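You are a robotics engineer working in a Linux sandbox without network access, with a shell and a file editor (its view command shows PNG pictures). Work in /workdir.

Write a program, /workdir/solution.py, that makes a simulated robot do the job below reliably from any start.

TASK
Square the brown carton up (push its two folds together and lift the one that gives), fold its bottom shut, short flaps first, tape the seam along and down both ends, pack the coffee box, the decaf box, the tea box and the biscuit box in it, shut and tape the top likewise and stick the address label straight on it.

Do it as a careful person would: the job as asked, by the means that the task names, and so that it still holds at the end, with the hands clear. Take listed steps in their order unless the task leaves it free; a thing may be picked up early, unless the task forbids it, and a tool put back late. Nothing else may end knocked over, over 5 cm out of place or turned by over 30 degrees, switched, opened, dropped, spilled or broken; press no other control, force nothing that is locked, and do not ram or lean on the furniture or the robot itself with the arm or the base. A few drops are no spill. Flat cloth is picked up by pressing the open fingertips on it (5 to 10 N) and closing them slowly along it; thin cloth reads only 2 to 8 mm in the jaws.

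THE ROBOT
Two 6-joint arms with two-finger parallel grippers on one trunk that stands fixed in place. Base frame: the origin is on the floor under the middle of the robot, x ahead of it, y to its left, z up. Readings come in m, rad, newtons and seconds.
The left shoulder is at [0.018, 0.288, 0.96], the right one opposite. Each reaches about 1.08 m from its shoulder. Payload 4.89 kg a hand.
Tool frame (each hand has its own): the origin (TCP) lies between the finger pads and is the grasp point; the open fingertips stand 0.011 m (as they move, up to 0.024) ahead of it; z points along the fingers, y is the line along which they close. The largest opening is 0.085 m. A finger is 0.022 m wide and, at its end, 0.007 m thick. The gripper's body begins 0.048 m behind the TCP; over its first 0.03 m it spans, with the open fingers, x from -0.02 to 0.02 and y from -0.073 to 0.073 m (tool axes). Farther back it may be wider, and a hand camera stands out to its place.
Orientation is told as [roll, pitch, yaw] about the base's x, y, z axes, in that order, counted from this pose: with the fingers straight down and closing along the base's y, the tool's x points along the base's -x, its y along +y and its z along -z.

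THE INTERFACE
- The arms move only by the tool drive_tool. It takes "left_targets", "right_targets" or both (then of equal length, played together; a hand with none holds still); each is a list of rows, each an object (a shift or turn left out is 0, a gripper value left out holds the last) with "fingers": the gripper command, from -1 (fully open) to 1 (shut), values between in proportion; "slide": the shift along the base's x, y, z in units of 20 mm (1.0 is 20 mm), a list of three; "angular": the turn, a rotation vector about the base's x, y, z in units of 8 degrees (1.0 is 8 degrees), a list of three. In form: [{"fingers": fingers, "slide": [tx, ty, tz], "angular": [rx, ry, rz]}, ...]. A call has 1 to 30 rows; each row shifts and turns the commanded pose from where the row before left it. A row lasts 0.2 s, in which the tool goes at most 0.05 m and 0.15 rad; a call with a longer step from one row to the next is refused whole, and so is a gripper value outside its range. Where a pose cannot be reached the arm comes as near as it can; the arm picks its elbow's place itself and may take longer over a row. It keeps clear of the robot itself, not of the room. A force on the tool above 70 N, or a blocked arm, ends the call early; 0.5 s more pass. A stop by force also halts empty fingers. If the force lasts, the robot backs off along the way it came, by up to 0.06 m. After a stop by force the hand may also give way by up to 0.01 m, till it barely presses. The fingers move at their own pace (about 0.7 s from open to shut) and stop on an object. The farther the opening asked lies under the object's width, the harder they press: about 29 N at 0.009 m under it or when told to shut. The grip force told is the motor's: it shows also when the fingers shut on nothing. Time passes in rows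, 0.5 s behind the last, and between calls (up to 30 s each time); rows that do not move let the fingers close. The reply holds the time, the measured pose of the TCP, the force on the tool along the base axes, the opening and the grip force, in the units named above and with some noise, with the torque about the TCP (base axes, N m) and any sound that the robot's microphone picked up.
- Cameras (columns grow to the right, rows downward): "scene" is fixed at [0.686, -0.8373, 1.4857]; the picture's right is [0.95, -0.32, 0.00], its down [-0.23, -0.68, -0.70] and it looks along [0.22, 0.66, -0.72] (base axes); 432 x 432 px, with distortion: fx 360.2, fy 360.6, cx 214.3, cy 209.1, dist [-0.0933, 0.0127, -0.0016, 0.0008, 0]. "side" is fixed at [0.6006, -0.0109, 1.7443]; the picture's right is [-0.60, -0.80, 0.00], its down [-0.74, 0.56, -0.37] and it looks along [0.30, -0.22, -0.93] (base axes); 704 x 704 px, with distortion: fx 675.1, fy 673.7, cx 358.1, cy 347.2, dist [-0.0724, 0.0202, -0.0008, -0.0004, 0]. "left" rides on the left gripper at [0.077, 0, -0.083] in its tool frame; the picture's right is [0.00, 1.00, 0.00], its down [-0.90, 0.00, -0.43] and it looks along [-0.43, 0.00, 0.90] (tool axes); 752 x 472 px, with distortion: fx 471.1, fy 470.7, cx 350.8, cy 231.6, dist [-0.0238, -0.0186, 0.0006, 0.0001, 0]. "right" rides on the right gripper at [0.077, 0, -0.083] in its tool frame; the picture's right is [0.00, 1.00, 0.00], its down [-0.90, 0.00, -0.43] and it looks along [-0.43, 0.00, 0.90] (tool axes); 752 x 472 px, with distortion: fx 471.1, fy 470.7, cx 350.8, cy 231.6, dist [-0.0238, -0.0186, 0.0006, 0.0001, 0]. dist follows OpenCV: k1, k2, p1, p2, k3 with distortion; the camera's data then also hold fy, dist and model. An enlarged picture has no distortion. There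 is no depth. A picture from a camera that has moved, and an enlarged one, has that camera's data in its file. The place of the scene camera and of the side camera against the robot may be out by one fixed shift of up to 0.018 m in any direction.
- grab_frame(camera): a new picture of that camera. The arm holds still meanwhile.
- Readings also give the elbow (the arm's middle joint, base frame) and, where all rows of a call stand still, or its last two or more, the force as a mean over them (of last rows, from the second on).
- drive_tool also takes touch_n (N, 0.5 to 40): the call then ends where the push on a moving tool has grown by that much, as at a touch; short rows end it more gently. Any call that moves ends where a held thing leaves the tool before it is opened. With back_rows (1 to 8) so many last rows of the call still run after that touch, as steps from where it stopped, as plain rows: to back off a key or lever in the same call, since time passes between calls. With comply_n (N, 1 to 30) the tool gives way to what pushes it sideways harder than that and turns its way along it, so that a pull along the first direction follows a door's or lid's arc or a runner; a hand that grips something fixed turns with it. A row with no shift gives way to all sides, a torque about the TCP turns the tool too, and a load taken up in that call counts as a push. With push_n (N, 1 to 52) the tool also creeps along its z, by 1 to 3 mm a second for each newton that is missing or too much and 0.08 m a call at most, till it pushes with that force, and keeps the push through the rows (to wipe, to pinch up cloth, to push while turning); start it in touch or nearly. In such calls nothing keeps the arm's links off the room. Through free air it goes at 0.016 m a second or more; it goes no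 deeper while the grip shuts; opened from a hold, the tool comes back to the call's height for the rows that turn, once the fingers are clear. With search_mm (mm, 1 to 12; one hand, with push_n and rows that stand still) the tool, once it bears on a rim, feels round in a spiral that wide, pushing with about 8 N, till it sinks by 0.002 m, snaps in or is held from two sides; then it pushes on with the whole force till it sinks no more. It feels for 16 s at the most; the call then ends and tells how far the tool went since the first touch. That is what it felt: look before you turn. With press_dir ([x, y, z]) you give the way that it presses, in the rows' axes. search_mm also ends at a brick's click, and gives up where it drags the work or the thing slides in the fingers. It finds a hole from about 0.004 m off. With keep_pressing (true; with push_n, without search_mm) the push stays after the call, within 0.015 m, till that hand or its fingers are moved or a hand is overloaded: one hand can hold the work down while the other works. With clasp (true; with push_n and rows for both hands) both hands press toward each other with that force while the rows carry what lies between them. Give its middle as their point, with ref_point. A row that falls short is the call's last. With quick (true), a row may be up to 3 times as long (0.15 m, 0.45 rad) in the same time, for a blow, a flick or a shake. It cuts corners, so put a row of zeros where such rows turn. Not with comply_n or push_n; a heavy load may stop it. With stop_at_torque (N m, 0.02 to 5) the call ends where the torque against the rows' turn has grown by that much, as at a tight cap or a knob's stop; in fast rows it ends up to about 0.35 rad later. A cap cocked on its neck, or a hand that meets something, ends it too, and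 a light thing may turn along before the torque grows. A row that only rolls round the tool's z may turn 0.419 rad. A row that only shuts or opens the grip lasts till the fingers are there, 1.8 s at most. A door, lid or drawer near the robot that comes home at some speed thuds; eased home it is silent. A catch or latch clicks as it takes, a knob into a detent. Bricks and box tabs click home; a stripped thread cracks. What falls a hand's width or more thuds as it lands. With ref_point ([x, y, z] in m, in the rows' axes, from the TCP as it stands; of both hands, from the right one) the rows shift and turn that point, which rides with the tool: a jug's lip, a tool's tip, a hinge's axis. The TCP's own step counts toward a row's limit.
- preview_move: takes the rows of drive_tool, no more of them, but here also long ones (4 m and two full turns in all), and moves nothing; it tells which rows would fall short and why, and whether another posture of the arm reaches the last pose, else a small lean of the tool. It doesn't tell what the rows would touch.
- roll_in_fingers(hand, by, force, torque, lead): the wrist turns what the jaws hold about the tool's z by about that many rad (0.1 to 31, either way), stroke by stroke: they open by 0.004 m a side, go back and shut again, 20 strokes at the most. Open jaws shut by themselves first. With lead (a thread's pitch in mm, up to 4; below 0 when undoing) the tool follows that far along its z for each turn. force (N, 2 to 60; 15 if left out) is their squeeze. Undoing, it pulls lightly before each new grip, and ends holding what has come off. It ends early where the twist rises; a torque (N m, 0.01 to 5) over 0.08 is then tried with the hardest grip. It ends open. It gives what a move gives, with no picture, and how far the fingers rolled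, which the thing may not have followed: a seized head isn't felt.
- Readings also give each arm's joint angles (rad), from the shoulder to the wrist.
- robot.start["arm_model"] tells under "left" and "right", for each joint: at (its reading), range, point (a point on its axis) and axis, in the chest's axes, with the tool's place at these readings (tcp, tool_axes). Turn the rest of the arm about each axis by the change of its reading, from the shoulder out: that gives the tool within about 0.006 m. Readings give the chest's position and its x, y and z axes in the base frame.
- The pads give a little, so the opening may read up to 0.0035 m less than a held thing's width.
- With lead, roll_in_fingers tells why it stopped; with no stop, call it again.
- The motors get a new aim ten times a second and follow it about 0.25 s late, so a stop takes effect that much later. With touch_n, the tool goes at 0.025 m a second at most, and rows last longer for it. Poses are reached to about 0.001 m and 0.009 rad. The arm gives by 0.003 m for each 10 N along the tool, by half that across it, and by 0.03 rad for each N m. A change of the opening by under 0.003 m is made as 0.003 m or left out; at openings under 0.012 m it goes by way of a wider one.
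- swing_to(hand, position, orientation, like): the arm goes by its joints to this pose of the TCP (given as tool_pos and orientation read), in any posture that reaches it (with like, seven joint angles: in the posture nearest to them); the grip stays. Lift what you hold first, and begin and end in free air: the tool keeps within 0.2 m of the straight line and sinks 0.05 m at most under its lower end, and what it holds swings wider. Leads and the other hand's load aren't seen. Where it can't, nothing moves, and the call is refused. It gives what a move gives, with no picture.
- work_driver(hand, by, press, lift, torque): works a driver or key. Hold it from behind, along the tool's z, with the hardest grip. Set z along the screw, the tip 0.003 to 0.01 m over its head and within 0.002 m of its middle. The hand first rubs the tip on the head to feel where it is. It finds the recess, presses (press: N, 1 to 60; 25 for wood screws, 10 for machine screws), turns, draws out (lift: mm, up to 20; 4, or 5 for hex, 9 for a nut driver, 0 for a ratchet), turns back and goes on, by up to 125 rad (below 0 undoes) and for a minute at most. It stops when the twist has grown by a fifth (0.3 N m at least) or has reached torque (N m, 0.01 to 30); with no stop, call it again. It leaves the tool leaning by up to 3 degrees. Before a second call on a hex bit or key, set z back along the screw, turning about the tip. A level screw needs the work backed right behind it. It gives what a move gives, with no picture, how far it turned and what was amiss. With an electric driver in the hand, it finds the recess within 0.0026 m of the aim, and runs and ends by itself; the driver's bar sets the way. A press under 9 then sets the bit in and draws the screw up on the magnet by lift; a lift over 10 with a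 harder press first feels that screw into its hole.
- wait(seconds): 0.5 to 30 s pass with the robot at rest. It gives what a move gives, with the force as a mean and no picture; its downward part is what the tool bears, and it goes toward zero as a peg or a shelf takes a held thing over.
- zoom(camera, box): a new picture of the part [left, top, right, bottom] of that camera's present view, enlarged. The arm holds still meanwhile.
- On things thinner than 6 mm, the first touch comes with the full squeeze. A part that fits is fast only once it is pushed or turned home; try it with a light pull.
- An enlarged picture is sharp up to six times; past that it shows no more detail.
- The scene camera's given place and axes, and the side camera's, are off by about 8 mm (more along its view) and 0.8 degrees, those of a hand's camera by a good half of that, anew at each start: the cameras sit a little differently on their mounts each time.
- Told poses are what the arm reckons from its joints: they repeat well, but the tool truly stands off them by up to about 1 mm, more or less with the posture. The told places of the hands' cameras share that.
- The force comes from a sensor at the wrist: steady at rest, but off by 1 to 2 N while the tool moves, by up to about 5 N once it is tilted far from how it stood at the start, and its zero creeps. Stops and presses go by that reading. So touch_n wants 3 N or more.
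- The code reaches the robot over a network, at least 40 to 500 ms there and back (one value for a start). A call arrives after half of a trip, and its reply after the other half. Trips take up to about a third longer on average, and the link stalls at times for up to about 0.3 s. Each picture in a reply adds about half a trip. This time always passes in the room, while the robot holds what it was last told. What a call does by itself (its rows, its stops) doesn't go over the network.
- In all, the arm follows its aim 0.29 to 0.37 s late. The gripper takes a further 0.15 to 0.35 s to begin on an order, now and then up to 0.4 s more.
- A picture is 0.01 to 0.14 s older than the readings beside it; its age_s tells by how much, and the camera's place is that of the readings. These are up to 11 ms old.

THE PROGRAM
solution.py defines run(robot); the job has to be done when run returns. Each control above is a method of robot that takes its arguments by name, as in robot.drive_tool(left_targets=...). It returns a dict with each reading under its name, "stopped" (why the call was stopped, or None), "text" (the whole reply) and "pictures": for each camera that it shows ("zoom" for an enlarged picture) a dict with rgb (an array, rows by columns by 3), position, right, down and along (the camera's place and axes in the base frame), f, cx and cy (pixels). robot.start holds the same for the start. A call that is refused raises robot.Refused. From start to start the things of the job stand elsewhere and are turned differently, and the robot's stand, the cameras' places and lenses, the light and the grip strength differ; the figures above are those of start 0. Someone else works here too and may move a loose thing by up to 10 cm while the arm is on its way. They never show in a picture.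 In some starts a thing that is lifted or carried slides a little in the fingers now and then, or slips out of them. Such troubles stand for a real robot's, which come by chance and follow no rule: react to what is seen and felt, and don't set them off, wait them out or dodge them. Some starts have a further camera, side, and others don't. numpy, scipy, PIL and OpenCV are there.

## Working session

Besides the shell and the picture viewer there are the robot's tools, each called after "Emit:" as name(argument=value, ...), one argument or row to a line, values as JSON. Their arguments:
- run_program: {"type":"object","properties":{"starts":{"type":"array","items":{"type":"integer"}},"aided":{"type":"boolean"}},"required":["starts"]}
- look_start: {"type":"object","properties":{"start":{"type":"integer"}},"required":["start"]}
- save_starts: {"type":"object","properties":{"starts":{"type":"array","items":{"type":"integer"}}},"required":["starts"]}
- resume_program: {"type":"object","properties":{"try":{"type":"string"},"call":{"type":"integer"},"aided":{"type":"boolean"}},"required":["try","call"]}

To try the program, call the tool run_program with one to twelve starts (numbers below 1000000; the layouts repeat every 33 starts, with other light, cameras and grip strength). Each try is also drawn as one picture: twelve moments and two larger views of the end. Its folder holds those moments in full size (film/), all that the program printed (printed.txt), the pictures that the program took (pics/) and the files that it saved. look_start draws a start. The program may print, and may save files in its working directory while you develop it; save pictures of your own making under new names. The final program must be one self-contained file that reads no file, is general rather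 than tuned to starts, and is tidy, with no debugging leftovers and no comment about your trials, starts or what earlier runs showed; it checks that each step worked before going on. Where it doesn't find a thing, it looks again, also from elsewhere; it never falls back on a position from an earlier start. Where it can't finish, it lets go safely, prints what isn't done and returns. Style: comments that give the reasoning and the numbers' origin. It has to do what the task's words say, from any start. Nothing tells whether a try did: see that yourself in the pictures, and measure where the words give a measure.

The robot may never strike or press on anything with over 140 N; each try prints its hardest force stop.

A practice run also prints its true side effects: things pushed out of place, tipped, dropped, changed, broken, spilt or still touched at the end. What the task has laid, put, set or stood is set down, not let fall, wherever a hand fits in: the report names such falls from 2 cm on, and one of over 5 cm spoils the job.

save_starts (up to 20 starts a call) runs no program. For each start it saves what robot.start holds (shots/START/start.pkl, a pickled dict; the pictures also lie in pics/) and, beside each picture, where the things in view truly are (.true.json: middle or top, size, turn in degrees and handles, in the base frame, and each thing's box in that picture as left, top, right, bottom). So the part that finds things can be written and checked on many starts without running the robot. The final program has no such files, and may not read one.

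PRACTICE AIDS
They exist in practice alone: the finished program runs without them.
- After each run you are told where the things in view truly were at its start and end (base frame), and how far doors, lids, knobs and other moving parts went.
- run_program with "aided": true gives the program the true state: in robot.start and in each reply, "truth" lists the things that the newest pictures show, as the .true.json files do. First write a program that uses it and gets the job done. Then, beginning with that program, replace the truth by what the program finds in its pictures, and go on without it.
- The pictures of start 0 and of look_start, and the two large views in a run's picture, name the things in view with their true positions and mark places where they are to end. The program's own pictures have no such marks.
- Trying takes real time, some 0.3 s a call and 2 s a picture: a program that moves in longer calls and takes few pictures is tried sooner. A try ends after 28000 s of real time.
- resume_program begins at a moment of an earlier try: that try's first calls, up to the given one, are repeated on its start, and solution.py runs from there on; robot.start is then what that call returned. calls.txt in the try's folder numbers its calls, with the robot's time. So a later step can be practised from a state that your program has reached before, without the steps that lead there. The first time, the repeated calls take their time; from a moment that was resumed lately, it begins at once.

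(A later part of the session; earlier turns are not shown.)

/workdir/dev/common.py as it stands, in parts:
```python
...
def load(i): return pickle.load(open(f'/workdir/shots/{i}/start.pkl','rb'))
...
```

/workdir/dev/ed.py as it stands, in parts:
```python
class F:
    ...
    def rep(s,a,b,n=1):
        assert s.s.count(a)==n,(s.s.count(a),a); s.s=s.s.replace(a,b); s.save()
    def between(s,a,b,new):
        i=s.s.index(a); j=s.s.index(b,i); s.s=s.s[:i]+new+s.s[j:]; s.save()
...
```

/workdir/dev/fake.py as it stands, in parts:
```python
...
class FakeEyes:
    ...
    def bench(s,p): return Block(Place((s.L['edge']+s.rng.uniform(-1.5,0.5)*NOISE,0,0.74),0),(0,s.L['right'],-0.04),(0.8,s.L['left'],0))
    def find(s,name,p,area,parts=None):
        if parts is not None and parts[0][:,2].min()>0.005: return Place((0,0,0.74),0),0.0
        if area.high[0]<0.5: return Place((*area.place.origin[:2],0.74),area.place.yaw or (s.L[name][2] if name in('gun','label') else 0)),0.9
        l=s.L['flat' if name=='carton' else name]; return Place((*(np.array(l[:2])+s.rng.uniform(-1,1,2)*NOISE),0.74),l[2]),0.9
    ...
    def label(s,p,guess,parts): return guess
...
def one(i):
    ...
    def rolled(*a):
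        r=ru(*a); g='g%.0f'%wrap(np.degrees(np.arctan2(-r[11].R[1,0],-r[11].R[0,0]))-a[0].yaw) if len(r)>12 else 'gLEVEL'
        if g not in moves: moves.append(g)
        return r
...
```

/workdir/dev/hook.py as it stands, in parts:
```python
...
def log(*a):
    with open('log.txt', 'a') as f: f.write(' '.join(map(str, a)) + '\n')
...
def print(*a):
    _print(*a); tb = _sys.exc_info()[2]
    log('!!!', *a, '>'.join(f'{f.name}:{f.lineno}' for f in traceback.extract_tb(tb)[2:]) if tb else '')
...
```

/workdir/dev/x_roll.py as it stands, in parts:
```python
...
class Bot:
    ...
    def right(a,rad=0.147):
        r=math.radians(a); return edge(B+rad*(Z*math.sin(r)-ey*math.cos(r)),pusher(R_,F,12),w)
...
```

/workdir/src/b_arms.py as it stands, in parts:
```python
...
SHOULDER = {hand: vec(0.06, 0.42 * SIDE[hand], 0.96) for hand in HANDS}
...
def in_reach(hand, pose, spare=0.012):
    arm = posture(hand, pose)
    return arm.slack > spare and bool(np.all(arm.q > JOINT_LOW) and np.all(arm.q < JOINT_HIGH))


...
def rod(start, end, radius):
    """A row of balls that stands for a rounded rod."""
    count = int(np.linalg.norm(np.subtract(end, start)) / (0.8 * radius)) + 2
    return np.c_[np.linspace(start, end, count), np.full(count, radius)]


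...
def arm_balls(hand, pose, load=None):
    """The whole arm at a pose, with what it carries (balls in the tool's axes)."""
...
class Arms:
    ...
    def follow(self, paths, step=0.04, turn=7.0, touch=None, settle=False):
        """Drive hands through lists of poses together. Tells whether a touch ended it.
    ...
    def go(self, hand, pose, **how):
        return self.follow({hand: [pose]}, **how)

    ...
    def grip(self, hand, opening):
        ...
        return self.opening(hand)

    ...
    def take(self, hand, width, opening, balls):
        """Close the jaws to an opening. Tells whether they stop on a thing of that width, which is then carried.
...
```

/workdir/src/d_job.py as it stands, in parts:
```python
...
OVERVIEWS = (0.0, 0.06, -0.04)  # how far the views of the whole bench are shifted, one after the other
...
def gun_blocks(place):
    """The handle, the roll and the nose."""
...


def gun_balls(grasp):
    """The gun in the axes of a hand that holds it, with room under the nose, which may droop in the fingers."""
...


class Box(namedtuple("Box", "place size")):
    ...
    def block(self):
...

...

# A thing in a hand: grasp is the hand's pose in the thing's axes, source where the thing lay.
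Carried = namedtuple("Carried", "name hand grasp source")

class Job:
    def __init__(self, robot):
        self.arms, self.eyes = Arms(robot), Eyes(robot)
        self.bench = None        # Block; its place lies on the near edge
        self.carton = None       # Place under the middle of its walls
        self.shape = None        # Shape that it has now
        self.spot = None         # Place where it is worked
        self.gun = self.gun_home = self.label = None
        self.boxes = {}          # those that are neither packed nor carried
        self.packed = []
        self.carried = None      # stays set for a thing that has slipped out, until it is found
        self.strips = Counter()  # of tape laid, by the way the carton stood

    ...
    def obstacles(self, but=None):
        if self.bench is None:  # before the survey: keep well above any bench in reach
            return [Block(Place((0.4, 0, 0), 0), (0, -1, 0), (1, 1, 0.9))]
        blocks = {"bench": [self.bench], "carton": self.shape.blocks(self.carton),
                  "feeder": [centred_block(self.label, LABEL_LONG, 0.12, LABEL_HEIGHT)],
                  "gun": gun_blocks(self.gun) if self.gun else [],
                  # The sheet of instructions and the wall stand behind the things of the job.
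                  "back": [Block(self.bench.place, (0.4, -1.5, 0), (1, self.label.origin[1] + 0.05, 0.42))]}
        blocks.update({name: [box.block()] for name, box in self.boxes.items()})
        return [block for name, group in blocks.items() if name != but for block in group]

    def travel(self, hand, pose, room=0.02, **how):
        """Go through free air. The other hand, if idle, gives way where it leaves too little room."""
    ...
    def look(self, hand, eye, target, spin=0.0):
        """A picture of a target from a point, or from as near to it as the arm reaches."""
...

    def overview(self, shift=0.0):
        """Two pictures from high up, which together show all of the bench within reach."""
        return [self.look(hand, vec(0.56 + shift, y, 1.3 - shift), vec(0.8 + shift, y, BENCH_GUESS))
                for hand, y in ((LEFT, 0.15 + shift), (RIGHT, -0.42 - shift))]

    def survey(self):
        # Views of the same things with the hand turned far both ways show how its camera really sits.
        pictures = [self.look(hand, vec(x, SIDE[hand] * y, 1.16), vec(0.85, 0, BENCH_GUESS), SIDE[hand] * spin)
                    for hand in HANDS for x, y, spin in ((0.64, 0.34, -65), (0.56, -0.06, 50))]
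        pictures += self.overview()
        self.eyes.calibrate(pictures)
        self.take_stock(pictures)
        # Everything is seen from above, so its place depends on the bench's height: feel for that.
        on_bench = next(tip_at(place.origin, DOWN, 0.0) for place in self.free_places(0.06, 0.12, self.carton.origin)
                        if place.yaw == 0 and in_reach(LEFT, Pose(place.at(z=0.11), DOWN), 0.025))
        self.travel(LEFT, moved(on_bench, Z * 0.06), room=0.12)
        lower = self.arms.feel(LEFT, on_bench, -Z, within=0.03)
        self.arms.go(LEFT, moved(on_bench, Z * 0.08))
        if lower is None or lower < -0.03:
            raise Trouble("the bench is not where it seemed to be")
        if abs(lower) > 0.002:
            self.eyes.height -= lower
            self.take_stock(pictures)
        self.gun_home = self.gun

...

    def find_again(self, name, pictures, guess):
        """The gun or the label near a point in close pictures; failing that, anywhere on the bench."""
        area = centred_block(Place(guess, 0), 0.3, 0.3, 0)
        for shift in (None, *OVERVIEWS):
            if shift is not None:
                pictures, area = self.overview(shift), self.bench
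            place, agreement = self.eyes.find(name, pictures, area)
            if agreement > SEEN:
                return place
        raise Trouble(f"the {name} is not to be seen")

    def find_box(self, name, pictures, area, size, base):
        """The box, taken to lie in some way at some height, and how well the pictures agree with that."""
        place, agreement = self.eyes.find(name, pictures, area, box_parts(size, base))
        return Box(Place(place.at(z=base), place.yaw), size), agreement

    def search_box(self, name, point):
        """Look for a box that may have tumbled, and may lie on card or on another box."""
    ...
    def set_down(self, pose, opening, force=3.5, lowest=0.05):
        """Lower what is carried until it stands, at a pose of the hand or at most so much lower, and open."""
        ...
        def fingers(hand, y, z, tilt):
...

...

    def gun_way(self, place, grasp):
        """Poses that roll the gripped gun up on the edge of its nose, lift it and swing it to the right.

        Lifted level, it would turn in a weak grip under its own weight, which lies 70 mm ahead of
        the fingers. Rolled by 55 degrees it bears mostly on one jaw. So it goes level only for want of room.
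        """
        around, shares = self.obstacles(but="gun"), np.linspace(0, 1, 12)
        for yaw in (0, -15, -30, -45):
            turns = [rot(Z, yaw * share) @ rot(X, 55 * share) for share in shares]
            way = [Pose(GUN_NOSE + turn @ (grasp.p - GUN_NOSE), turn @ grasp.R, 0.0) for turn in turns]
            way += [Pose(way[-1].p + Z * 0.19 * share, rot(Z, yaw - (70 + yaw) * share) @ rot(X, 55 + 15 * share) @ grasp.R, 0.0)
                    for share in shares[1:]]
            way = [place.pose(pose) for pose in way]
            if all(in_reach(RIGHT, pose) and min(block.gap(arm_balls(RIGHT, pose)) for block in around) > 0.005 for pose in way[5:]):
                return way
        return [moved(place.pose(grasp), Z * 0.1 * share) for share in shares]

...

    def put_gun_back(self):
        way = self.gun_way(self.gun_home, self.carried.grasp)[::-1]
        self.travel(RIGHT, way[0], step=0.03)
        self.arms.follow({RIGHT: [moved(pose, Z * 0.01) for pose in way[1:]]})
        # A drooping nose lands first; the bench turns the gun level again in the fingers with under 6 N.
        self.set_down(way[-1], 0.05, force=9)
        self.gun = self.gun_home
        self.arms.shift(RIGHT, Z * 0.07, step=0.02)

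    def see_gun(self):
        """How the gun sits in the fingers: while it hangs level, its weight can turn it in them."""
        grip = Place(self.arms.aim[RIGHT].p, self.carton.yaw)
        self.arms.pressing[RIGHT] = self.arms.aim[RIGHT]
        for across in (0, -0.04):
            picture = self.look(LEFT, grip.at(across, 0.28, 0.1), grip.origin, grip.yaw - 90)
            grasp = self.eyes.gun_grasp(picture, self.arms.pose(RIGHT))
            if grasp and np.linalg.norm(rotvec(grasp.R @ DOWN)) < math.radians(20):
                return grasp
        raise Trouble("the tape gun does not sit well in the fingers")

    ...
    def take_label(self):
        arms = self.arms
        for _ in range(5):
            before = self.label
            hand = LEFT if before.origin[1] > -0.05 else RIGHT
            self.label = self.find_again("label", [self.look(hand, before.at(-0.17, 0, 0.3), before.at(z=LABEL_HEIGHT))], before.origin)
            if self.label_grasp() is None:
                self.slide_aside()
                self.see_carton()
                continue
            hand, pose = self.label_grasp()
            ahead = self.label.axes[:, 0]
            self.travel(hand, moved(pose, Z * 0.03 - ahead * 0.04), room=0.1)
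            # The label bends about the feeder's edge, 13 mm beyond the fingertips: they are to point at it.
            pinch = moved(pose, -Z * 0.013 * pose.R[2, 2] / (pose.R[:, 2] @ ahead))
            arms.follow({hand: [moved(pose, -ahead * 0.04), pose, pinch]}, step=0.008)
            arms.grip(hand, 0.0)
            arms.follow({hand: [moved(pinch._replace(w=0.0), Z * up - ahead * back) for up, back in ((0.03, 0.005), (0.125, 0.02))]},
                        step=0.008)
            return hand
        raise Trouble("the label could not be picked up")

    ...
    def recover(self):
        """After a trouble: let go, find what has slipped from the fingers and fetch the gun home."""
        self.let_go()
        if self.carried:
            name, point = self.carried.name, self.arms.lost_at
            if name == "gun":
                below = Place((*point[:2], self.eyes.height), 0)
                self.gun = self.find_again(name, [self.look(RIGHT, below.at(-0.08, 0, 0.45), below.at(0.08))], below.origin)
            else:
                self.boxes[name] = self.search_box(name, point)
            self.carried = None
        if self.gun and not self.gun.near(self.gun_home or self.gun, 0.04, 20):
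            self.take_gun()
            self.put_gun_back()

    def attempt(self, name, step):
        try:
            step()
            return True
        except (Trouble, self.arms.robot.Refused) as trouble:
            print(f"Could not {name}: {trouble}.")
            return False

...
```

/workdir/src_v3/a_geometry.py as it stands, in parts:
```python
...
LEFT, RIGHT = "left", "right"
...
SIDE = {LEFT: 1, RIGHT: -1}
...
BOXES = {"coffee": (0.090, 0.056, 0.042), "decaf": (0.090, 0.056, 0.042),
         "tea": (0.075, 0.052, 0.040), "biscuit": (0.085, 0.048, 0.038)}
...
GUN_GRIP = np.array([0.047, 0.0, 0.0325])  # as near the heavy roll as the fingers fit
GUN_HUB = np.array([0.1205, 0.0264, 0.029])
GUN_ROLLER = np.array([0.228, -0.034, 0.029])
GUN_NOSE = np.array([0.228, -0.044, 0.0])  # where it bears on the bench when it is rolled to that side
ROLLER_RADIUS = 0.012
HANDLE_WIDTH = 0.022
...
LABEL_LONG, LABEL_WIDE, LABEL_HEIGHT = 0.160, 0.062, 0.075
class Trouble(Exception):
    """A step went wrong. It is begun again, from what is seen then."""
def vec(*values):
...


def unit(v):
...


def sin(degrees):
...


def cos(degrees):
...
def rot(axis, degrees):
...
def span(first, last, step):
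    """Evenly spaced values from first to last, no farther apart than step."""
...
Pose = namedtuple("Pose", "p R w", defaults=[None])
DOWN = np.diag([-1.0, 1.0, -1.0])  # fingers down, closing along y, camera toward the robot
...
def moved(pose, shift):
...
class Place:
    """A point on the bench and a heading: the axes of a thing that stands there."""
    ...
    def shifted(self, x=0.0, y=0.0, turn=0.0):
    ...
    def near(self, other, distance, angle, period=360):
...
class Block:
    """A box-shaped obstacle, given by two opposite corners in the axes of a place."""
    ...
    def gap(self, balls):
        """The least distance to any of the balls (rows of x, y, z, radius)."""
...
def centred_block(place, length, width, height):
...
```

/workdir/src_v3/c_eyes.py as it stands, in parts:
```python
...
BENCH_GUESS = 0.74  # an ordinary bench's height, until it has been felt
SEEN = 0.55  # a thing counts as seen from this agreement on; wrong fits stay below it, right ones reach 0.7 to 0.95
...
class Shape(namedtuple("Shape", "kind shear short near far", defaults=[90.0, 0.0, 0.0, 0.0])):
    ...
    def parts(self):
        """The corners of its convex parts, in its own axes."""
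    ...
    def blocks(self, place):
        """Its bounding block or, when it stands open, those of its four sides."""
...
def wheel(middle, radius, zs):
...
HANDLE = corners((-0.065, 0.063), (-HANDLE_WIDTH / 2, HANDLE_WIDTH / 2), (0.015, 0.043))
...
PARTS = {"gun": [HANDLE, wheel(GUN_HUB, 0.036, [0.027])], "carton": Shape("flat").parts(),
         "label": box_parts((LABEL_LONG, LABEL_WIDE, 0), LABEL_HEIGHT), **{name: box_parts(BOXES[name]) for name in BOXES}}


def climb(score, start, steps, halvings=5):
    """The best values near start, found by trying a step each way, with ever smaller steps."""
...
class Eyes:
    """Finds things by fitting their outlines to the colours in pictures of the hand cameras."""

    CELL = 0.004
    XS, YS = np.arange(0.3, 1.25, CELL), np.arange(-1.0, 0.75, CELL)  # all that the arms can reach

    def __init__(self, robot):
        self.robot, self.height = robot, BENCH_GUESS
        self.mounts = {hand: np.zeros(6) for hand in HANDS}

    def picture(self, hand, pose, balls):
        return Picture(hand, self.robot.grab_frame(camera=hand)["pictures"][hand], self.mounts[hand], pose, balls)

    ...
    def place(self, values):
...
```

View /workdir/m.png

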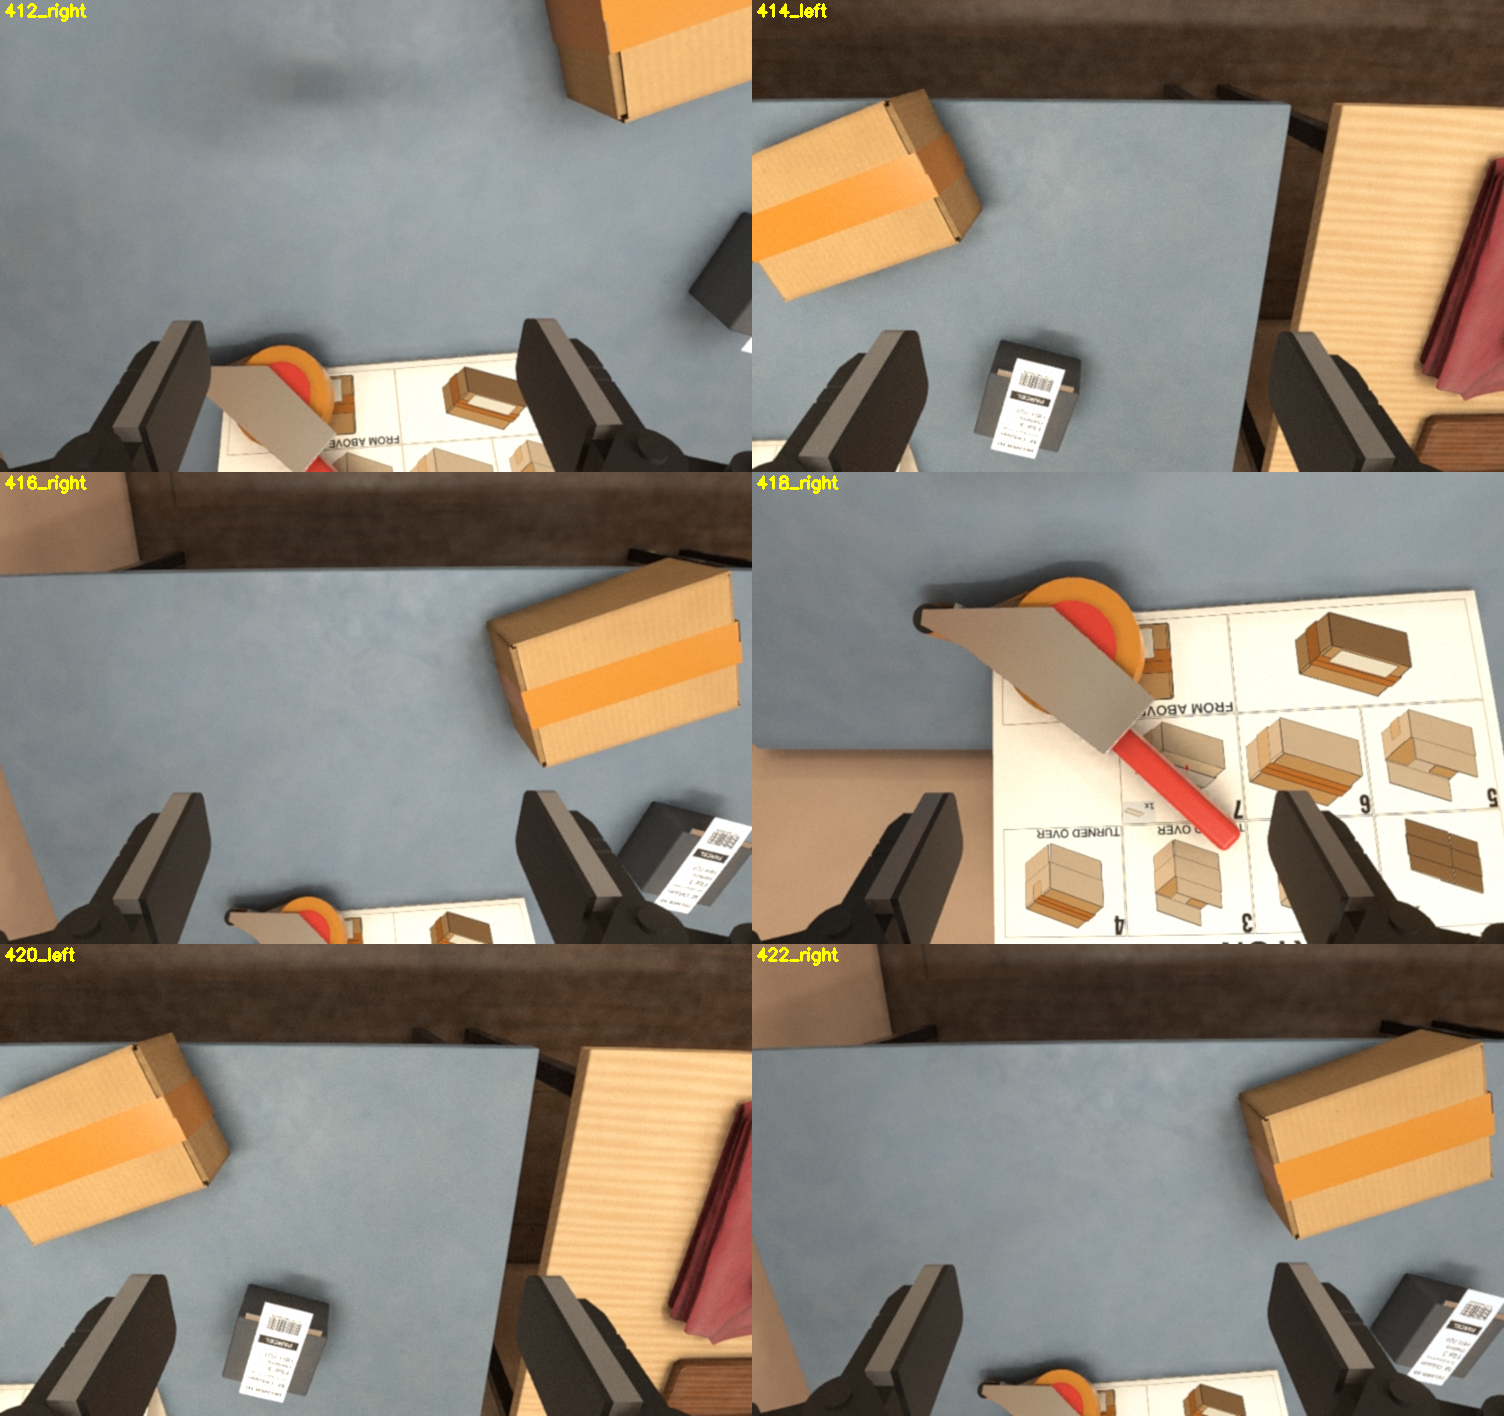

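```bash
cd /workdir && cat dev/ed.py && cp -r src src_v4
python3 - <<'E'
exec(open('/workdir/dev/ed.py').read())
d=F('d')
d.rep('''                  # The sheet of instructions and the wall stand behind the things of the job.
                  "back": [Block(self.bench.place, (0.4, -1.5, 0), (1, self.label.origin[1] + 0.05, 0.42))]}''',
'''                  # The sheet of instructions stands behind the things of the job, a wall just past the bench's right end.
                  "sheet": [Block(self.bench.place, (0.4, -1.5, 0), (1, self.label.origin[1] + 0.05, 0.42))],
                  "wall": [Block(self.bench.place, (-1, -1.5, -1), (1, self.bench.low[1] - 0.025, 1))]}''')
d.between('''    def overview(self, shift=0.0):''','''    def survey(self):''','''    def overview(self, shift=0.0):
        """Three pictures from high up, which together show the bench from end to end."""
        return [self.look(hand, vec(0.56 + shift, y + SIDE[hand] * shift, 1.3 - shift), vec(0.8 + shift, at + SIDE[hand] * shift, BENCH_GUESS))
                for hand, y, at in ((LEFT, 0.15, 0.15), (RIGHT, -0.42, -0.42), (RIGHT, -0.42, -0.72))]

''')
d.between('''    def find_again(self, name, pictures, guess):''','''    def find_box(self''','''    def find_again(self, name, picture, guess, *looks):
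        """The gun or the label near a point in a close picture; failing that, anywhere on the bench.

        Gives its place, and which of some ways that it may look fits best.
        """
        pictures, area = [picture], centred_block(Place(guess, 0), 0.3, 0.3, 0)
        for shift in (None, *OVERVIEWS):
            if shift is not None:
                pictures, area = self.overview(shift), self.bench
            fits = [self.eyes.find(name, pictures, area, parts) for parts in looks or [None]]
            best = int(np.argmax([agreement for _, agreement in fits]))
            if fits[best][1] > SEEN:
                return fits[best][0], best
        raise Trouble(f"the {name} is not to be seen")

    def find_gun(self, point):
        """Look for the gun from right above it. Tells whether it lies upside down."""
        for _ in range(4):
            below = Place((*point[:2], self.eyes.height), 0)
            picture = self.look(RIGHT, below.at(-0.1, 0, 0.33), below.at(0.03))
            self.gun, upturned = self.find_again("gun", picture, below.origin, PARTS["gun"], UPTURNED_GUN)
            point = self.gun.at(0.05)
            if np.linalg.norm(point - below.origin) < 0.03:
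                return bool(upturned)
        raise Trouble("the tape gun is not seen clearly")

''')
d.rep('''self.label = self.find_again("label", [self.look(hand, before.at(-0.17, 0, 0.3), before.at(z=LABEL_HEIGHT))], before.origin)''',
'''self.label, _ = self.find_again("label", self.look(hand, before.at(-0.17, 0, 0.3), before.at(z=LABEL_HEIGHT)), before.origin)''')
d.between('''    def gun_way(self, place, grasp):''','''    def put_gun_back(self):''','''    def is_free(self, pose, around, room=0.0):
        """Whether the right hand reaches a pose with its arm clear of some blocks."""
        return in_reach(RIGHT, pose) and min(block.gap(arm_balls(RIGHT, pose)) for block in around) > room

    def gun_way(self, place):
        """Poses that roll the gripped gun up on the edge of its nose, lift it and swing it to the right.

        Lifted level, it would turn in a weak grip under its own weight, which lies 70 mm ahead of
        the fingers. Rolled by 55 degrees it bears mostly on one jaw. So it goes level only for want of room.
        The way ends low and near the bench's edge: what falls from there stays within reach.
        """
        around, shares = self.obstacles(but="gun"), np.linspace(0, 1, 12)
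        for yaw, lift in itertools.product((0, -15, -30, -45), (0.1, 0.14, 0.19)):
            turns = [rot(Z, yaw * share) @ rot(X, 55 * share) for share in shares]
            way = [place.pose(Pose(GUN_NOSE + turn @ (GUN_GRIP - GUN_NOSE), turn @ DOWN, 0.0)) for turn in turns]
            nearer = self.bench.place.at(0.08)[0] - way[-1].p[0]
            way += [Pose(way[-1].p + vec(nearer * share ** 2, 0, lift * share),
                         place.axes @ rot(Z, yaw - (70 + yaw) * share) @ rot(X, 55 + 15 * share) @ DOWN, 0.0) for share in shares[1:]]
            if all(self.is_free(pose, around, 0.005) for pose in way[5:]):
                return way
        return [place.pose(Pose(GUN_GRIP + Z * 0.1 * share, DOWN, 0.0)) for share in shares]

    def grip_gun(self, pose, balls):
        """Go down on the handle and shut the jaws. Tells whether they hold it."""
        arms, before = self.arms, moved(pose, -pose.R[:, 2] * 0.06)
        self.travel(RIGHT, before)
        if not arms.go(RIGHT, pose, step=0.005, touch=8) and arms.take(RIGHT, HANDLE_WIDTH, 0.0, balls):
            self.carried, self.gun = Carried("gun", RIGHT, None, self.gun), None
            return True
        arms.grip(RIGHT, pose.w)
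        arms.go(RIGHT, before, step=0.015)
        return False

    def take_gun(self):
        for _ in range(6):
            upturned = self.find_gun(self.gun.at(0.05))
            pose = self.gun.pose(Pose(GUN_GRIP, DOWN, 0.05))
            if upturned or not self.gun.near(self.gun_home, 0.12, 35) or not in_reach(RIGHT, moved(pose, Z * 0.06)):
                self.fetch_gun(upturned)
            elif self.grip_gun(pose, gun_balls(Pose(GUN_GRIP, DOWN))):
                return self.arms.follow({RIGHT: self.gun_way(self.carried.source)})
        raise Trouble("the tape gun could not be picked up")

    def fetch_gun(self, upturned):
        """Bring a gun that has been dropped home, and lay it on its plate.

        Taken by the end of its handle, it swings down between the pads as it is lifted. It is
        then set on its nose, leaning to the side that is to lie below, and lowered about that.
        """
        arms, around = self.arms, self.obstacles(but="gun")
        grasps = ((self.gun.pose(Pose(GUN_END, rot(X, tilt) @ rot(Y, pitch) @ rot(Z, spin) @ DOWN, 0.06)), spin + 180 * upturned)
                  for tilt in (0, 12, -12, 24, -24) for pitch in (0, 15, -15, 30, -30, 45, -45) for spin in (180 * upturned, 180 * (not upturned)))
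        length = GUN_NOSE[0] + ROLLER_RADIUS - GUN_END[0]
        for (pose, spin), turn in itertools.product(grasps, (0, 15, -15)):
            home = self.gun_home.shifted(turn=turn)
            way = [home.pose(Pose(GUN_END + vec(x, 0, z), rot(Y, -pitch) @ rot(Z, spin) @ DOWN, 0.0))
                   for x, z, pitch in [(-0.04, length + 0.05, 0), (0.7 * length, length + 0.03, 65)] + [
                       (length * (1 - cos(a)), length * sin(a) + 0.003, min(65, 30 + a)) for a in span(72, 0, 6)]]
            if self.is_free(pose, around + gun_blocks(self.gun)[1:]) and all(self.is_free(each, around) for each in way):
                break
        else:
            raise Trouble("the tape gun is out of reach")
        if self.grip_gun(pose, rod((0, 0, 0.06), (0, 0, length - 0.06), 0.07)):
            back = unit((SHOULDER[RIGHT] - pose.p) * (1, 1, 0))
            lifted = [moved(pose._replace(w=0.0), Z * (length + 0.05) + back * drawn) for drawn in span(0, 0.4, 0.02)]
            arms.go(RIGHT, next((each for each in lifted if in_reach(RIGHT, each)), lifted[-1]), step=0.015)
            self.travel(RIGHT, way[0], step=0.02, turn=5)
            arms.follow({RIGHT: way[1:]}, step=0.015, turn=5)
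            arms.load[RIGHT] = self.carried = None
            self.gun = home
            arms.grip(RIGHT, 0.06)
            arms.shift(RIGHT, -way[-1].R[:, 2] * 0.07, step=0.02)

''')
d.rep("way = self.gun_way(self.gun_home, self.carried.grasp)[::-1]","way = self.gun_way(self.gun_home)[::-1]")
d.between('''        if self.carried:
            name, point = self.carried.name, self.arms.lost_at''','''    def attempt(self''','''        if self.carried and self.carried.name != "gun":
            self.boxes[self.carried.name] = self.search_box(self.carried.name, self.arms.lost_at)
        elif self.carried:
            upturned = self.find_gun(self.arms.lost_at + X * 0.1)
            self.carried = None
            if upturned or not self.gun.near(self.gun_home, 0.04, 20):
                self.fetch_gun(upturned)
        self.carried = None

''')
a=F('a')
a.rep('''GUN_HUB = ''','''GUN_END = np.array([-0.05, 0.0, 0.029])    # as near the handle's end as the pads bear fully
GUN_HUB = ''')
c=F('c')
c.rep("np.arange(-1.0, 0.75, CELL)","np.arange(-1.1, 0.75, CELL)")
c.rep('''for name in BOXES}}
''','''for name in BOXES}}
# Upside down, the gun's plate hides all of the hub but a segment.
UPTURNED_GUN = [np.minimum(HANDLE, (0.052, 1, 1)), wheel(GUN_HUB * (1, -1, 1), 0.036, [0.024])[11:17]]
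''')
E
grep -n "Carried" src/d_job.py
```

```text
class F:
    def __init__(s,n):
        import glob; s.p=n if '/' in n else glob.glob(f'/workdir/src/{n}_*.py')[0]; s.s=open(s.p).read()
    def rep(s,a,b,n=1):
        assert s.s.count(a)==n,(s.s.count(a),a); s.s=s.s.replace(a,b); s.save()
    def between(s,a,b,new):
        i=s.s.index(a); j=s.s.index(b,i); s.s=s.s[:i]+new+s.s[j:]; s.save()
    def save(s): open(s.p,'w').write(s.s)
57:Carried = namedtuple("Carried", "name hand grasp source")
287:                self.carried = Carried(name, hand, grasp._replace(w=width - 0.004), self.boxes.pop(name))
343:                     if self.parking(Carried(name, hand, grasp, self.boxes[name]), keep_clear)), None)
731:            self.carried, self.gun = Carried("gun", RIGHT, None, self.gun), None
```

```bash
cd /workdir && python3 - <<'E'
exec(open('/workdir/dev/ed.py').read())
d=F('d')
d.between('''    def grip_gun(self, pose, balls):''','''    def see_gun(self):''','''    def grip_gun(self, pose, balls, way_home):
        """Go down on the handle and shut the jaws. Tells whether they hold it."""
        arms, before = self.arms, moved(pose, -pose.R[:, 2] * 0.06)
        self.travel(RIGHT, before)
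        if not arms.go(RIGHT, pose, step=0.005, touch=8) and arms.take(RIGHT, HANDLE_WIDTH, 0.0, balls):
            self.carried, self.gun, self.way_home = Carried("gun", RIGHT), None, way_home
            return True
        arms.grip(RIGHT, pose.w)
        arms.go(RIGHT, before, step=0.015)
        return False

    def take_gun(self):
        for _ in range(6):
            upturned = self.find_gun(self.gun.at(0.05))
            place, grasp = self.gun, Pose(GUN_GRIP, DOWN, 0.05)
            if upturned or not place.near(self.gun_home, 0.12, 35) or not in_reach(RIGHT, moved(place.pose(grasp), Z * 0.06)):
                self.fetch_gun(upturned)
            elif self.grip_gun(place.pose(grasp), gun_balls(grasp), self.gun_way(self.gun_home)[::-1]):
                return self.arms.follow({RIGHT: self.gun_way(place)})
        raise Trouble("the tape gun could not be picked up")

    def fetch_gun(self, upturned):
        """Bring a gun that has been dropped home, and lay it on its plate.

        Taken by the end of its handle, it swings down between the pads as it is lifted. It is
        then set on its nose, leaning to the side that is to lie below, and lowered about that.
        """
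        around, length = self.obstacles(but="gun"), GUN_NOSE[0] + ROLLER_RADIUS - GUN_END[0]
        steps = [(-0.04, length + 0.05, 0), (0.7 * length, length + 0.02, 65)] + [
            (length * (1 - cos(angle)), length * sin(angle), min(65, 30 + angle)) for angle in span(72, 0, 6)]
        for tilt, pitch, spin, turn in itertools.product((0, 12, -12, 24, -24), (0, -15, 15, -30, 30, -45, 45), (0, 180), (0, 15, -15)):
            pose = self.gun.pose(Pose(GUN_END, rot(X, tilt) @ rot(Y, pitch) @ rot(Z, spin + 180 * upturned) @ DOWN, 0.06))
            way = [self.gun_home.shifted(turn=turn).pose(Pose(GUN_END + vec(x, 0, z), rot(Y, -ahead) @ rot(Z, spin) @ DOWN, 0.0))
                   for x, z, ahead in steps]
            if self.is_free(pose, around + gun_blocks(self.gun)[1:]) and all(self.is_free(each, around) for each in way):
                break
        else:
            raise Trouble("the tape gun is out of reach")
        if self.grip_gun(pose, rod((0, 0, 0.06), (0, 0, length - 0.06), 0.07), way):
            back = unit((SHOULDER[RIGHT] - pose.p) * (1, 1, 0))
            lifted = [moved(self.arms.aim[RIGHT], Z * (length + 0.05) + back * drawn) for drawn in span(0, 0.4, 0.02)]
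            self.arms.go(RIGHT, next((each for each in lifted if in_reach(RIGHT, each)), lifted[-1]), step=0.015)
            self.put_gun_back()

    def put_gun_back(self):
        self.travel(RIGHT, self.way_home[0], step=0.03)
        self.arms.follow({RIGHT: [moved(pose, Z * 0.01) for pose in self.way_home[1:]]}, step=0.025)
        # A drooping nose lands first; the bench turns the gun level again in the fingers with under 6 N.
        self.set_down(self.way_home[-1], 0.05, force=9)
        self.gun = self.gun_home
        self.arms.shift(RIGHT, Z * 0.07, step=0.02)

    def restore_gun(self):
        """Find the gun where it has fallen, which is somewhat ahead of the fingers, and bring it home."""
        point = self.arms.lost_at + X * 0.1
        for _ in range(4):
            upturned = self.find_gun(point)
            self.carried = None
            if not upturned and self.gun.near(self.gun_home, 0.05, 25):
                return
            self.fetch_gun(upturned)
            point = self.gun.at(0.05)

''')
d.between('''        if self.carried and self.carried.name != "gun":''','''    def attempt(self''','''        if self.carried and self.carried.name == "gun":
            self.restore_gun()
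        elif self.carried:
            self.boxes[self.carried.name] = self.search_box(self.carried.name, self.arms.lost_at)
            self.carried = None

''')
d.rep('''# A thing in a hand: grasp is the hand's pose in the thing's axes, source where the thing lay.
Carried = namedtuple("Carried", "name hand grasp source")''','''# A thing in a hand. For a box, grasp is the hand's pose in its axes, and source the Box as it lay.
Carried = namedtuple("Carried", "name hand grasp source", defaults=[None, None])''')
d.rep('''        self.strips = Counter()''','''        self.way_home = None     # the poses that put the gun down, as it is held now
        self.strips = Counter()''')
E
cat > /tmp/a.py <<'E'
import pickle,glob,re,numpy as np
L=pickle.load(open('/workdir/dev/lay2.pkl','rb'))
for d in sorted(glob.glob('/workdir/runs/04[1-8]*/log.txt')):
    i=int(re.search(r'start(\d+)',d).group(1))%33; t=open(d).read()
    b=re.search(r'bench \(\((\S+) \S+ \S+\), array\(\[.*?\]\), array\(\[\S+\s*,\s*(\S+?)\s*,',t); g=re.search(r'find gun \((\S+) (\S+) (\S+)\)',t)
    if b and g:
        e,l=map(float,b.groups()); gun=tuple(map(float,g.groups())); gun=(*gun[:2],(gun[2]+180)%360-180)
        print(i,'edge %.3f->%.3f left %.3f->%.3f'%(L[i]['edge'],e,L[i]['left'],l),np.round(L[i]['gun'],3),gun)
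        L[i].update(edge=e,left=l,gun=gun)
for l in L.values(): l['right']=l['left']-1.30
pickle.dump(L,open('/workdir/dev/lay2.pkl','wb'))
E
cp dev/lay2.pkl dev/lay2_old.pkl; python3 /tmp/a.py | sort -n | uniq -w 3
```

```text
0 edge 0.632->0.632 left 0.316->0.316 [ 0.793 -0.636 -2.8  ] (0.794, -0.636, -2.5)
1 edge 0.480->0.484 left 0.465->0.468 [ 0.63  -0.542  0.   ] (0.592, -0.513, 2.1999999999999886)
2 edge 0.575->0.584 left 0.410->0.416 [ 0.777 -0.623  0.   ] (0.785, -0.614, 6.5)
3 edge 0.485->0.484 left 0.370->0.368 [ 0.604 -0.58   3.   ] (0.612, -0.58, 3.4000000000000057)
5 edge 0.530->0.532 left 0.446->0.468 [ 0.748 -0.452  0.   ] (0.767, -0.498, 24.099999999999994)
6 edge 0.630->0.632 left 0.485->0.468 [ 0.764 -0.538  0.   ] (0.807, -0.61, 32.0)
7 edge 0.580->0.580 left 0.316->0.316 [ 0.73  -0.688 21.1  ] (0.73, -0.687, 21.0)
8 edge 0.595->0.580 left 0.385->0.368 [ 0.745 -0.58   0.   ] (0.708, -0.693, 24.80000000000001)
10 edge 0.535->0.536 left 0.420->0.416 [ 0.708 -0.576  0.   ] (0.713, -0.547, -10.0)
11 edge 0.580->0.580 left 0.325->0.320 [ 0.73  -0.659  0.   ] (0.697, -0.639, 8.5)
12 edge 0.584->0.584 left 0.516->0.516 [ 0.757 -0.439 -3.   ] (0.756, -0.438, -2.7999999999999545)
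13 edge 0.635->0.628 left 0.370->0.368 [ 0.832 -0.588  0.   ] (0.853, -0.627, 23.0)
15 edge 0.595->0.580 left 0.350->0.368 [ 0.719 -0.62   0.   ] (0.707, -0.638, 10.5)
17 edge 0.635->0.628 left 0.455->0.468 [ 0.785 -0.534  0.   ] (0.87, -0.546, -0.5)
18 edge 0.530->0.532 left 0.465->0.468 [  0.662  -0.516 -16.   ] (0.671, -0.519, -15.0)
19 edge 0.635->0.632 left 0.440->0.416 [ 0.772 -0.572 10.   ] (0.781, -0.567, 11.0)
22 edge 0.560->0.580 left 0.474->0.468 [ 0.71  -0.465  0.   ] (0.733, -0.47, 10.5)
26 edge 0.490->0.484 left 0.400->0.316 [ 0.584 -0.703  0.   ] (0.599, -0.731, 16.099999999999994)
27 edge 0.525->0.532 left 0.480->0.464 [ 0.667 -0.527 17.   ] (0.674, -0.526, 16.900000000000006)
28 edge 0.595->0.584 left 0.485->0.464 [ 0.733 -0.535  0.   ] (0.725, -0.526, -7.600000000000023)
29 edge 0.680->0.680 left 0.316->0.316 [ 0.884 -0.701 18.1  ] (0.884, -0.702, 17.900000000000006)
32 edge 0.635->0.632 left 0.310->0.316 [ 0.834 -0.634  0.   ] (0.859, -0.669, 26.80000000000001)
```

```bash
cd /workdir && python3 - <<'E'
exec(open('/workdir/dev/ed.py').read())
f=F('/workdir/dev/fake.py')
f.rep('''        if parts is not None and parts[0][:,2].min()>0.005: return''','''        if name=='gun' and area.high[0]<0.5: return Place((*s.L['gun'][:2],0.74),s.L['gun'][2]),0.9-0.5*(parts is UPTURNED_GUN)
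        if parts is not None and parts[0][:,2].min()>0.005: return''')
f.rep('''-a[0].yaw) if len(r)>12''','''-a[0].yaw)+'/%.0f'%((r[-1].p-r[11].p)[2]*100) if len(r)>12''')
E
NOISE=0.003 python3 dev/fake.py 2>&1 | cut -c1-200
```

```text
0 e=0.63 y0=-0.13 mc,mt,mb,g-15/10,s lv=0.47 n=324 25s hand-fixed@grip_gun:1571=-2 | ok
1 e=0.48 y0=-0.11 mt,g-15/10 lv=0.47 n=300 18s hand-fixed@grip_gun:1571=-2 | ok
2 e=0.58 y0=-0.18 mb,g-30/10 lv=0.47 n=293 18s loads@fold_long_fl:1500=2 hand-fixed@grip_gun:1571=-2 | ok
3 e=0.48 y0=-0.18 mt,g0/10 lv=0.54 n=299 22s hand-fixed@grip_gun:1571=-2 | ok
4 e=0.60 y0=-0.16 mc,md,g0/10,mb lv=0.47 n=316 21s hand-fixed@grip_gun:1571=-2 | ok
5 e=0.53 y0=-0.10 mt,md,g-15/10 lv=0.61 n=306 22s hand-fixed@grip_gun:1571=-2 | ok
6 e=0.63 y0=-0.13 mc,g-45/10,md,dd,md lv=0.60 n=314 32s hand-fixed@grip_gun:1571=-2 | ok
7 e=0.58 y0=-0.18 mc,md,dd,md,g-15/10,mt,s lv=0.64 n=333 35s loads@fold_long_fl:1500=2 hand-fixed@grip_gun:1571=-2 | ok
8 e=0.58 y0=-0.18 mt,g-30/10 lv=0.65 n=299 24s loads@fold_long_fl:1500=2 hand-fixed@grip_gun:1571=-2 | ok
9 e=0.59 y0=-0.16 mc,g-15/10 lv=0.47 n=295 18s hand-fixed@grip_gun:1571=-2 | ok
10 e=0.54 y0=-0.19 g-15/10 lv=0.47 n=286 16s loads@fold_long_fl:1500=2 hand-fixed@grip_gun:1571=-2 | ok
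11 e=0.58 y0=-0.19 mc,mb,g0/10,s lv=0.50 n=317 20s loads@fold_long_fl:1500=1 hand-fixed@grip_gun:1571=-2 | ok
12 e=0.58 y0=-0.07 mc,g-15/10 lv=0.47 n=294 16s arm-obst@bring_flat:1318=-17 hand-fixed@grip_gun:1571=-2 | ok
13 e=0.63 y0=-0.13 mc,mt,g-30/10 lv=0.55 n=311 18s hand-fixed@grip_gun:1571=-2 | ok
14 e=0.58 y0=-0.18 mc,g-15/10,mt lv=0.47 n=305 15s loads@fold_long_fl:1500=2 hand-fixed@grip_gun:1571=-2 | ok
15 e=0.58 y0=-0.18 mc,g-15/10,mb,db lv=0.49 n=305 18s loads@fold_long_fl:1500=2 hand-fixed@grip_gun:1571=-2 | ok
16 e=0.53 y0=-0.20 g-15/10 lv=0.47 n=281 15s loads@fold_long_fl:1500=1 hand-fixed@grip_gun:1571=-2 | ok
17 e=0.63 y0=-0.13 mc,g-30/10 lv=0.47 n=294 17s hand-fixed@grip_gun:1571=-2 | ok
18 e=0.53 y0=-0.15 mc,mt,g-15/10,mb lv=0.47 n=313 19s arm-obst@bring_flat:1318=-41 hand-fixed@grip_gun:1571=-2 | ok
19 e=0.63 y0=-0.13 mc,g-15/10 lv=0.47 n=294 19s hand-fixed@grip_gun:1571=-2 | ok
20 e=0.59 y0=-0.12 mc,g-30/10 lv=0.47 n=294 18s hand-fixed@grip_gun:1571=-2 | ok
21 e=0.64 y0=-0.12 mc,md,g-15/10,mt lv=0.47 n=314 18s hand-fixed@grip_gun:1571=-2 | ok
22 e=0.58 y0=-0.07 mt,g-15/10,g0/10 lv=0.47 n=295 17s hand-fixed@bring_flat:1324=-4 hand-fixed@grip_gun:1571=-2 | ok
23 e=0.58 y0=-0.18 mc,mt,g-15/10 lv=0.49 n=309 20s loads@fold_long_fl:1500=2 hand-fixed@grip_gun:1571=-2 | ok
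24 e=0.51 y0=-0.20 mt,g-15/10 lv=0.47 n=296 17s loads@fold_long_fl:1500=2 hand-fixed@grip_gun:1571=-2 | ok
25 e=0.58 y0=-0.19 mc,g-15/10,mt lv=0.47 n=306 16s loads@fold_long_fl:1500=1 hand-fixed@grip_gun:1571=-2 | ok
26 e=0.48 y0=-0.20 mc,md,g-30/10,mb lv=0.68 n=328 20s loads@fold_long_fl:1500=2 hand-fixed@grip_gun:1571=-2 | ok
27 e=0.53 y0=-0.12 mc,g-15/10 lv=0.56 n=299 18s hand-fixed@grip_gun:1571=-2 | ok
28 e=0.58 y0=-0.15 md,g-15/10 lv=0.47 n=292 17s hand-fixed@grip_gun:1571=-2 | ok
29 e=0.68 y0=-0.07 mc,mt,mb,md lv=1.00 n=201 20s  | shut and tape the bottom: the tape gun could not be picked up <lambda>>seal>take_gun
30 e=0.53 y0=-0.20 mc,g-15/10 lv=0.47 n=297 16s loads@fold_long_fl:1500=1 hand-fixed@grip_gun:1571=-2 | ok
31 e=0.55 y0=-0.12 mc,g-15/10,mt lv=0.47 n=304 17s hand-fixed@grip_gun:1571=-2 | ok
32 e=0.63 y0=-0.13 md,mb,g-45/10,mc lv=0.60 n=318 22s hand-fixed@grip_gun:1571=-2 | ok
```

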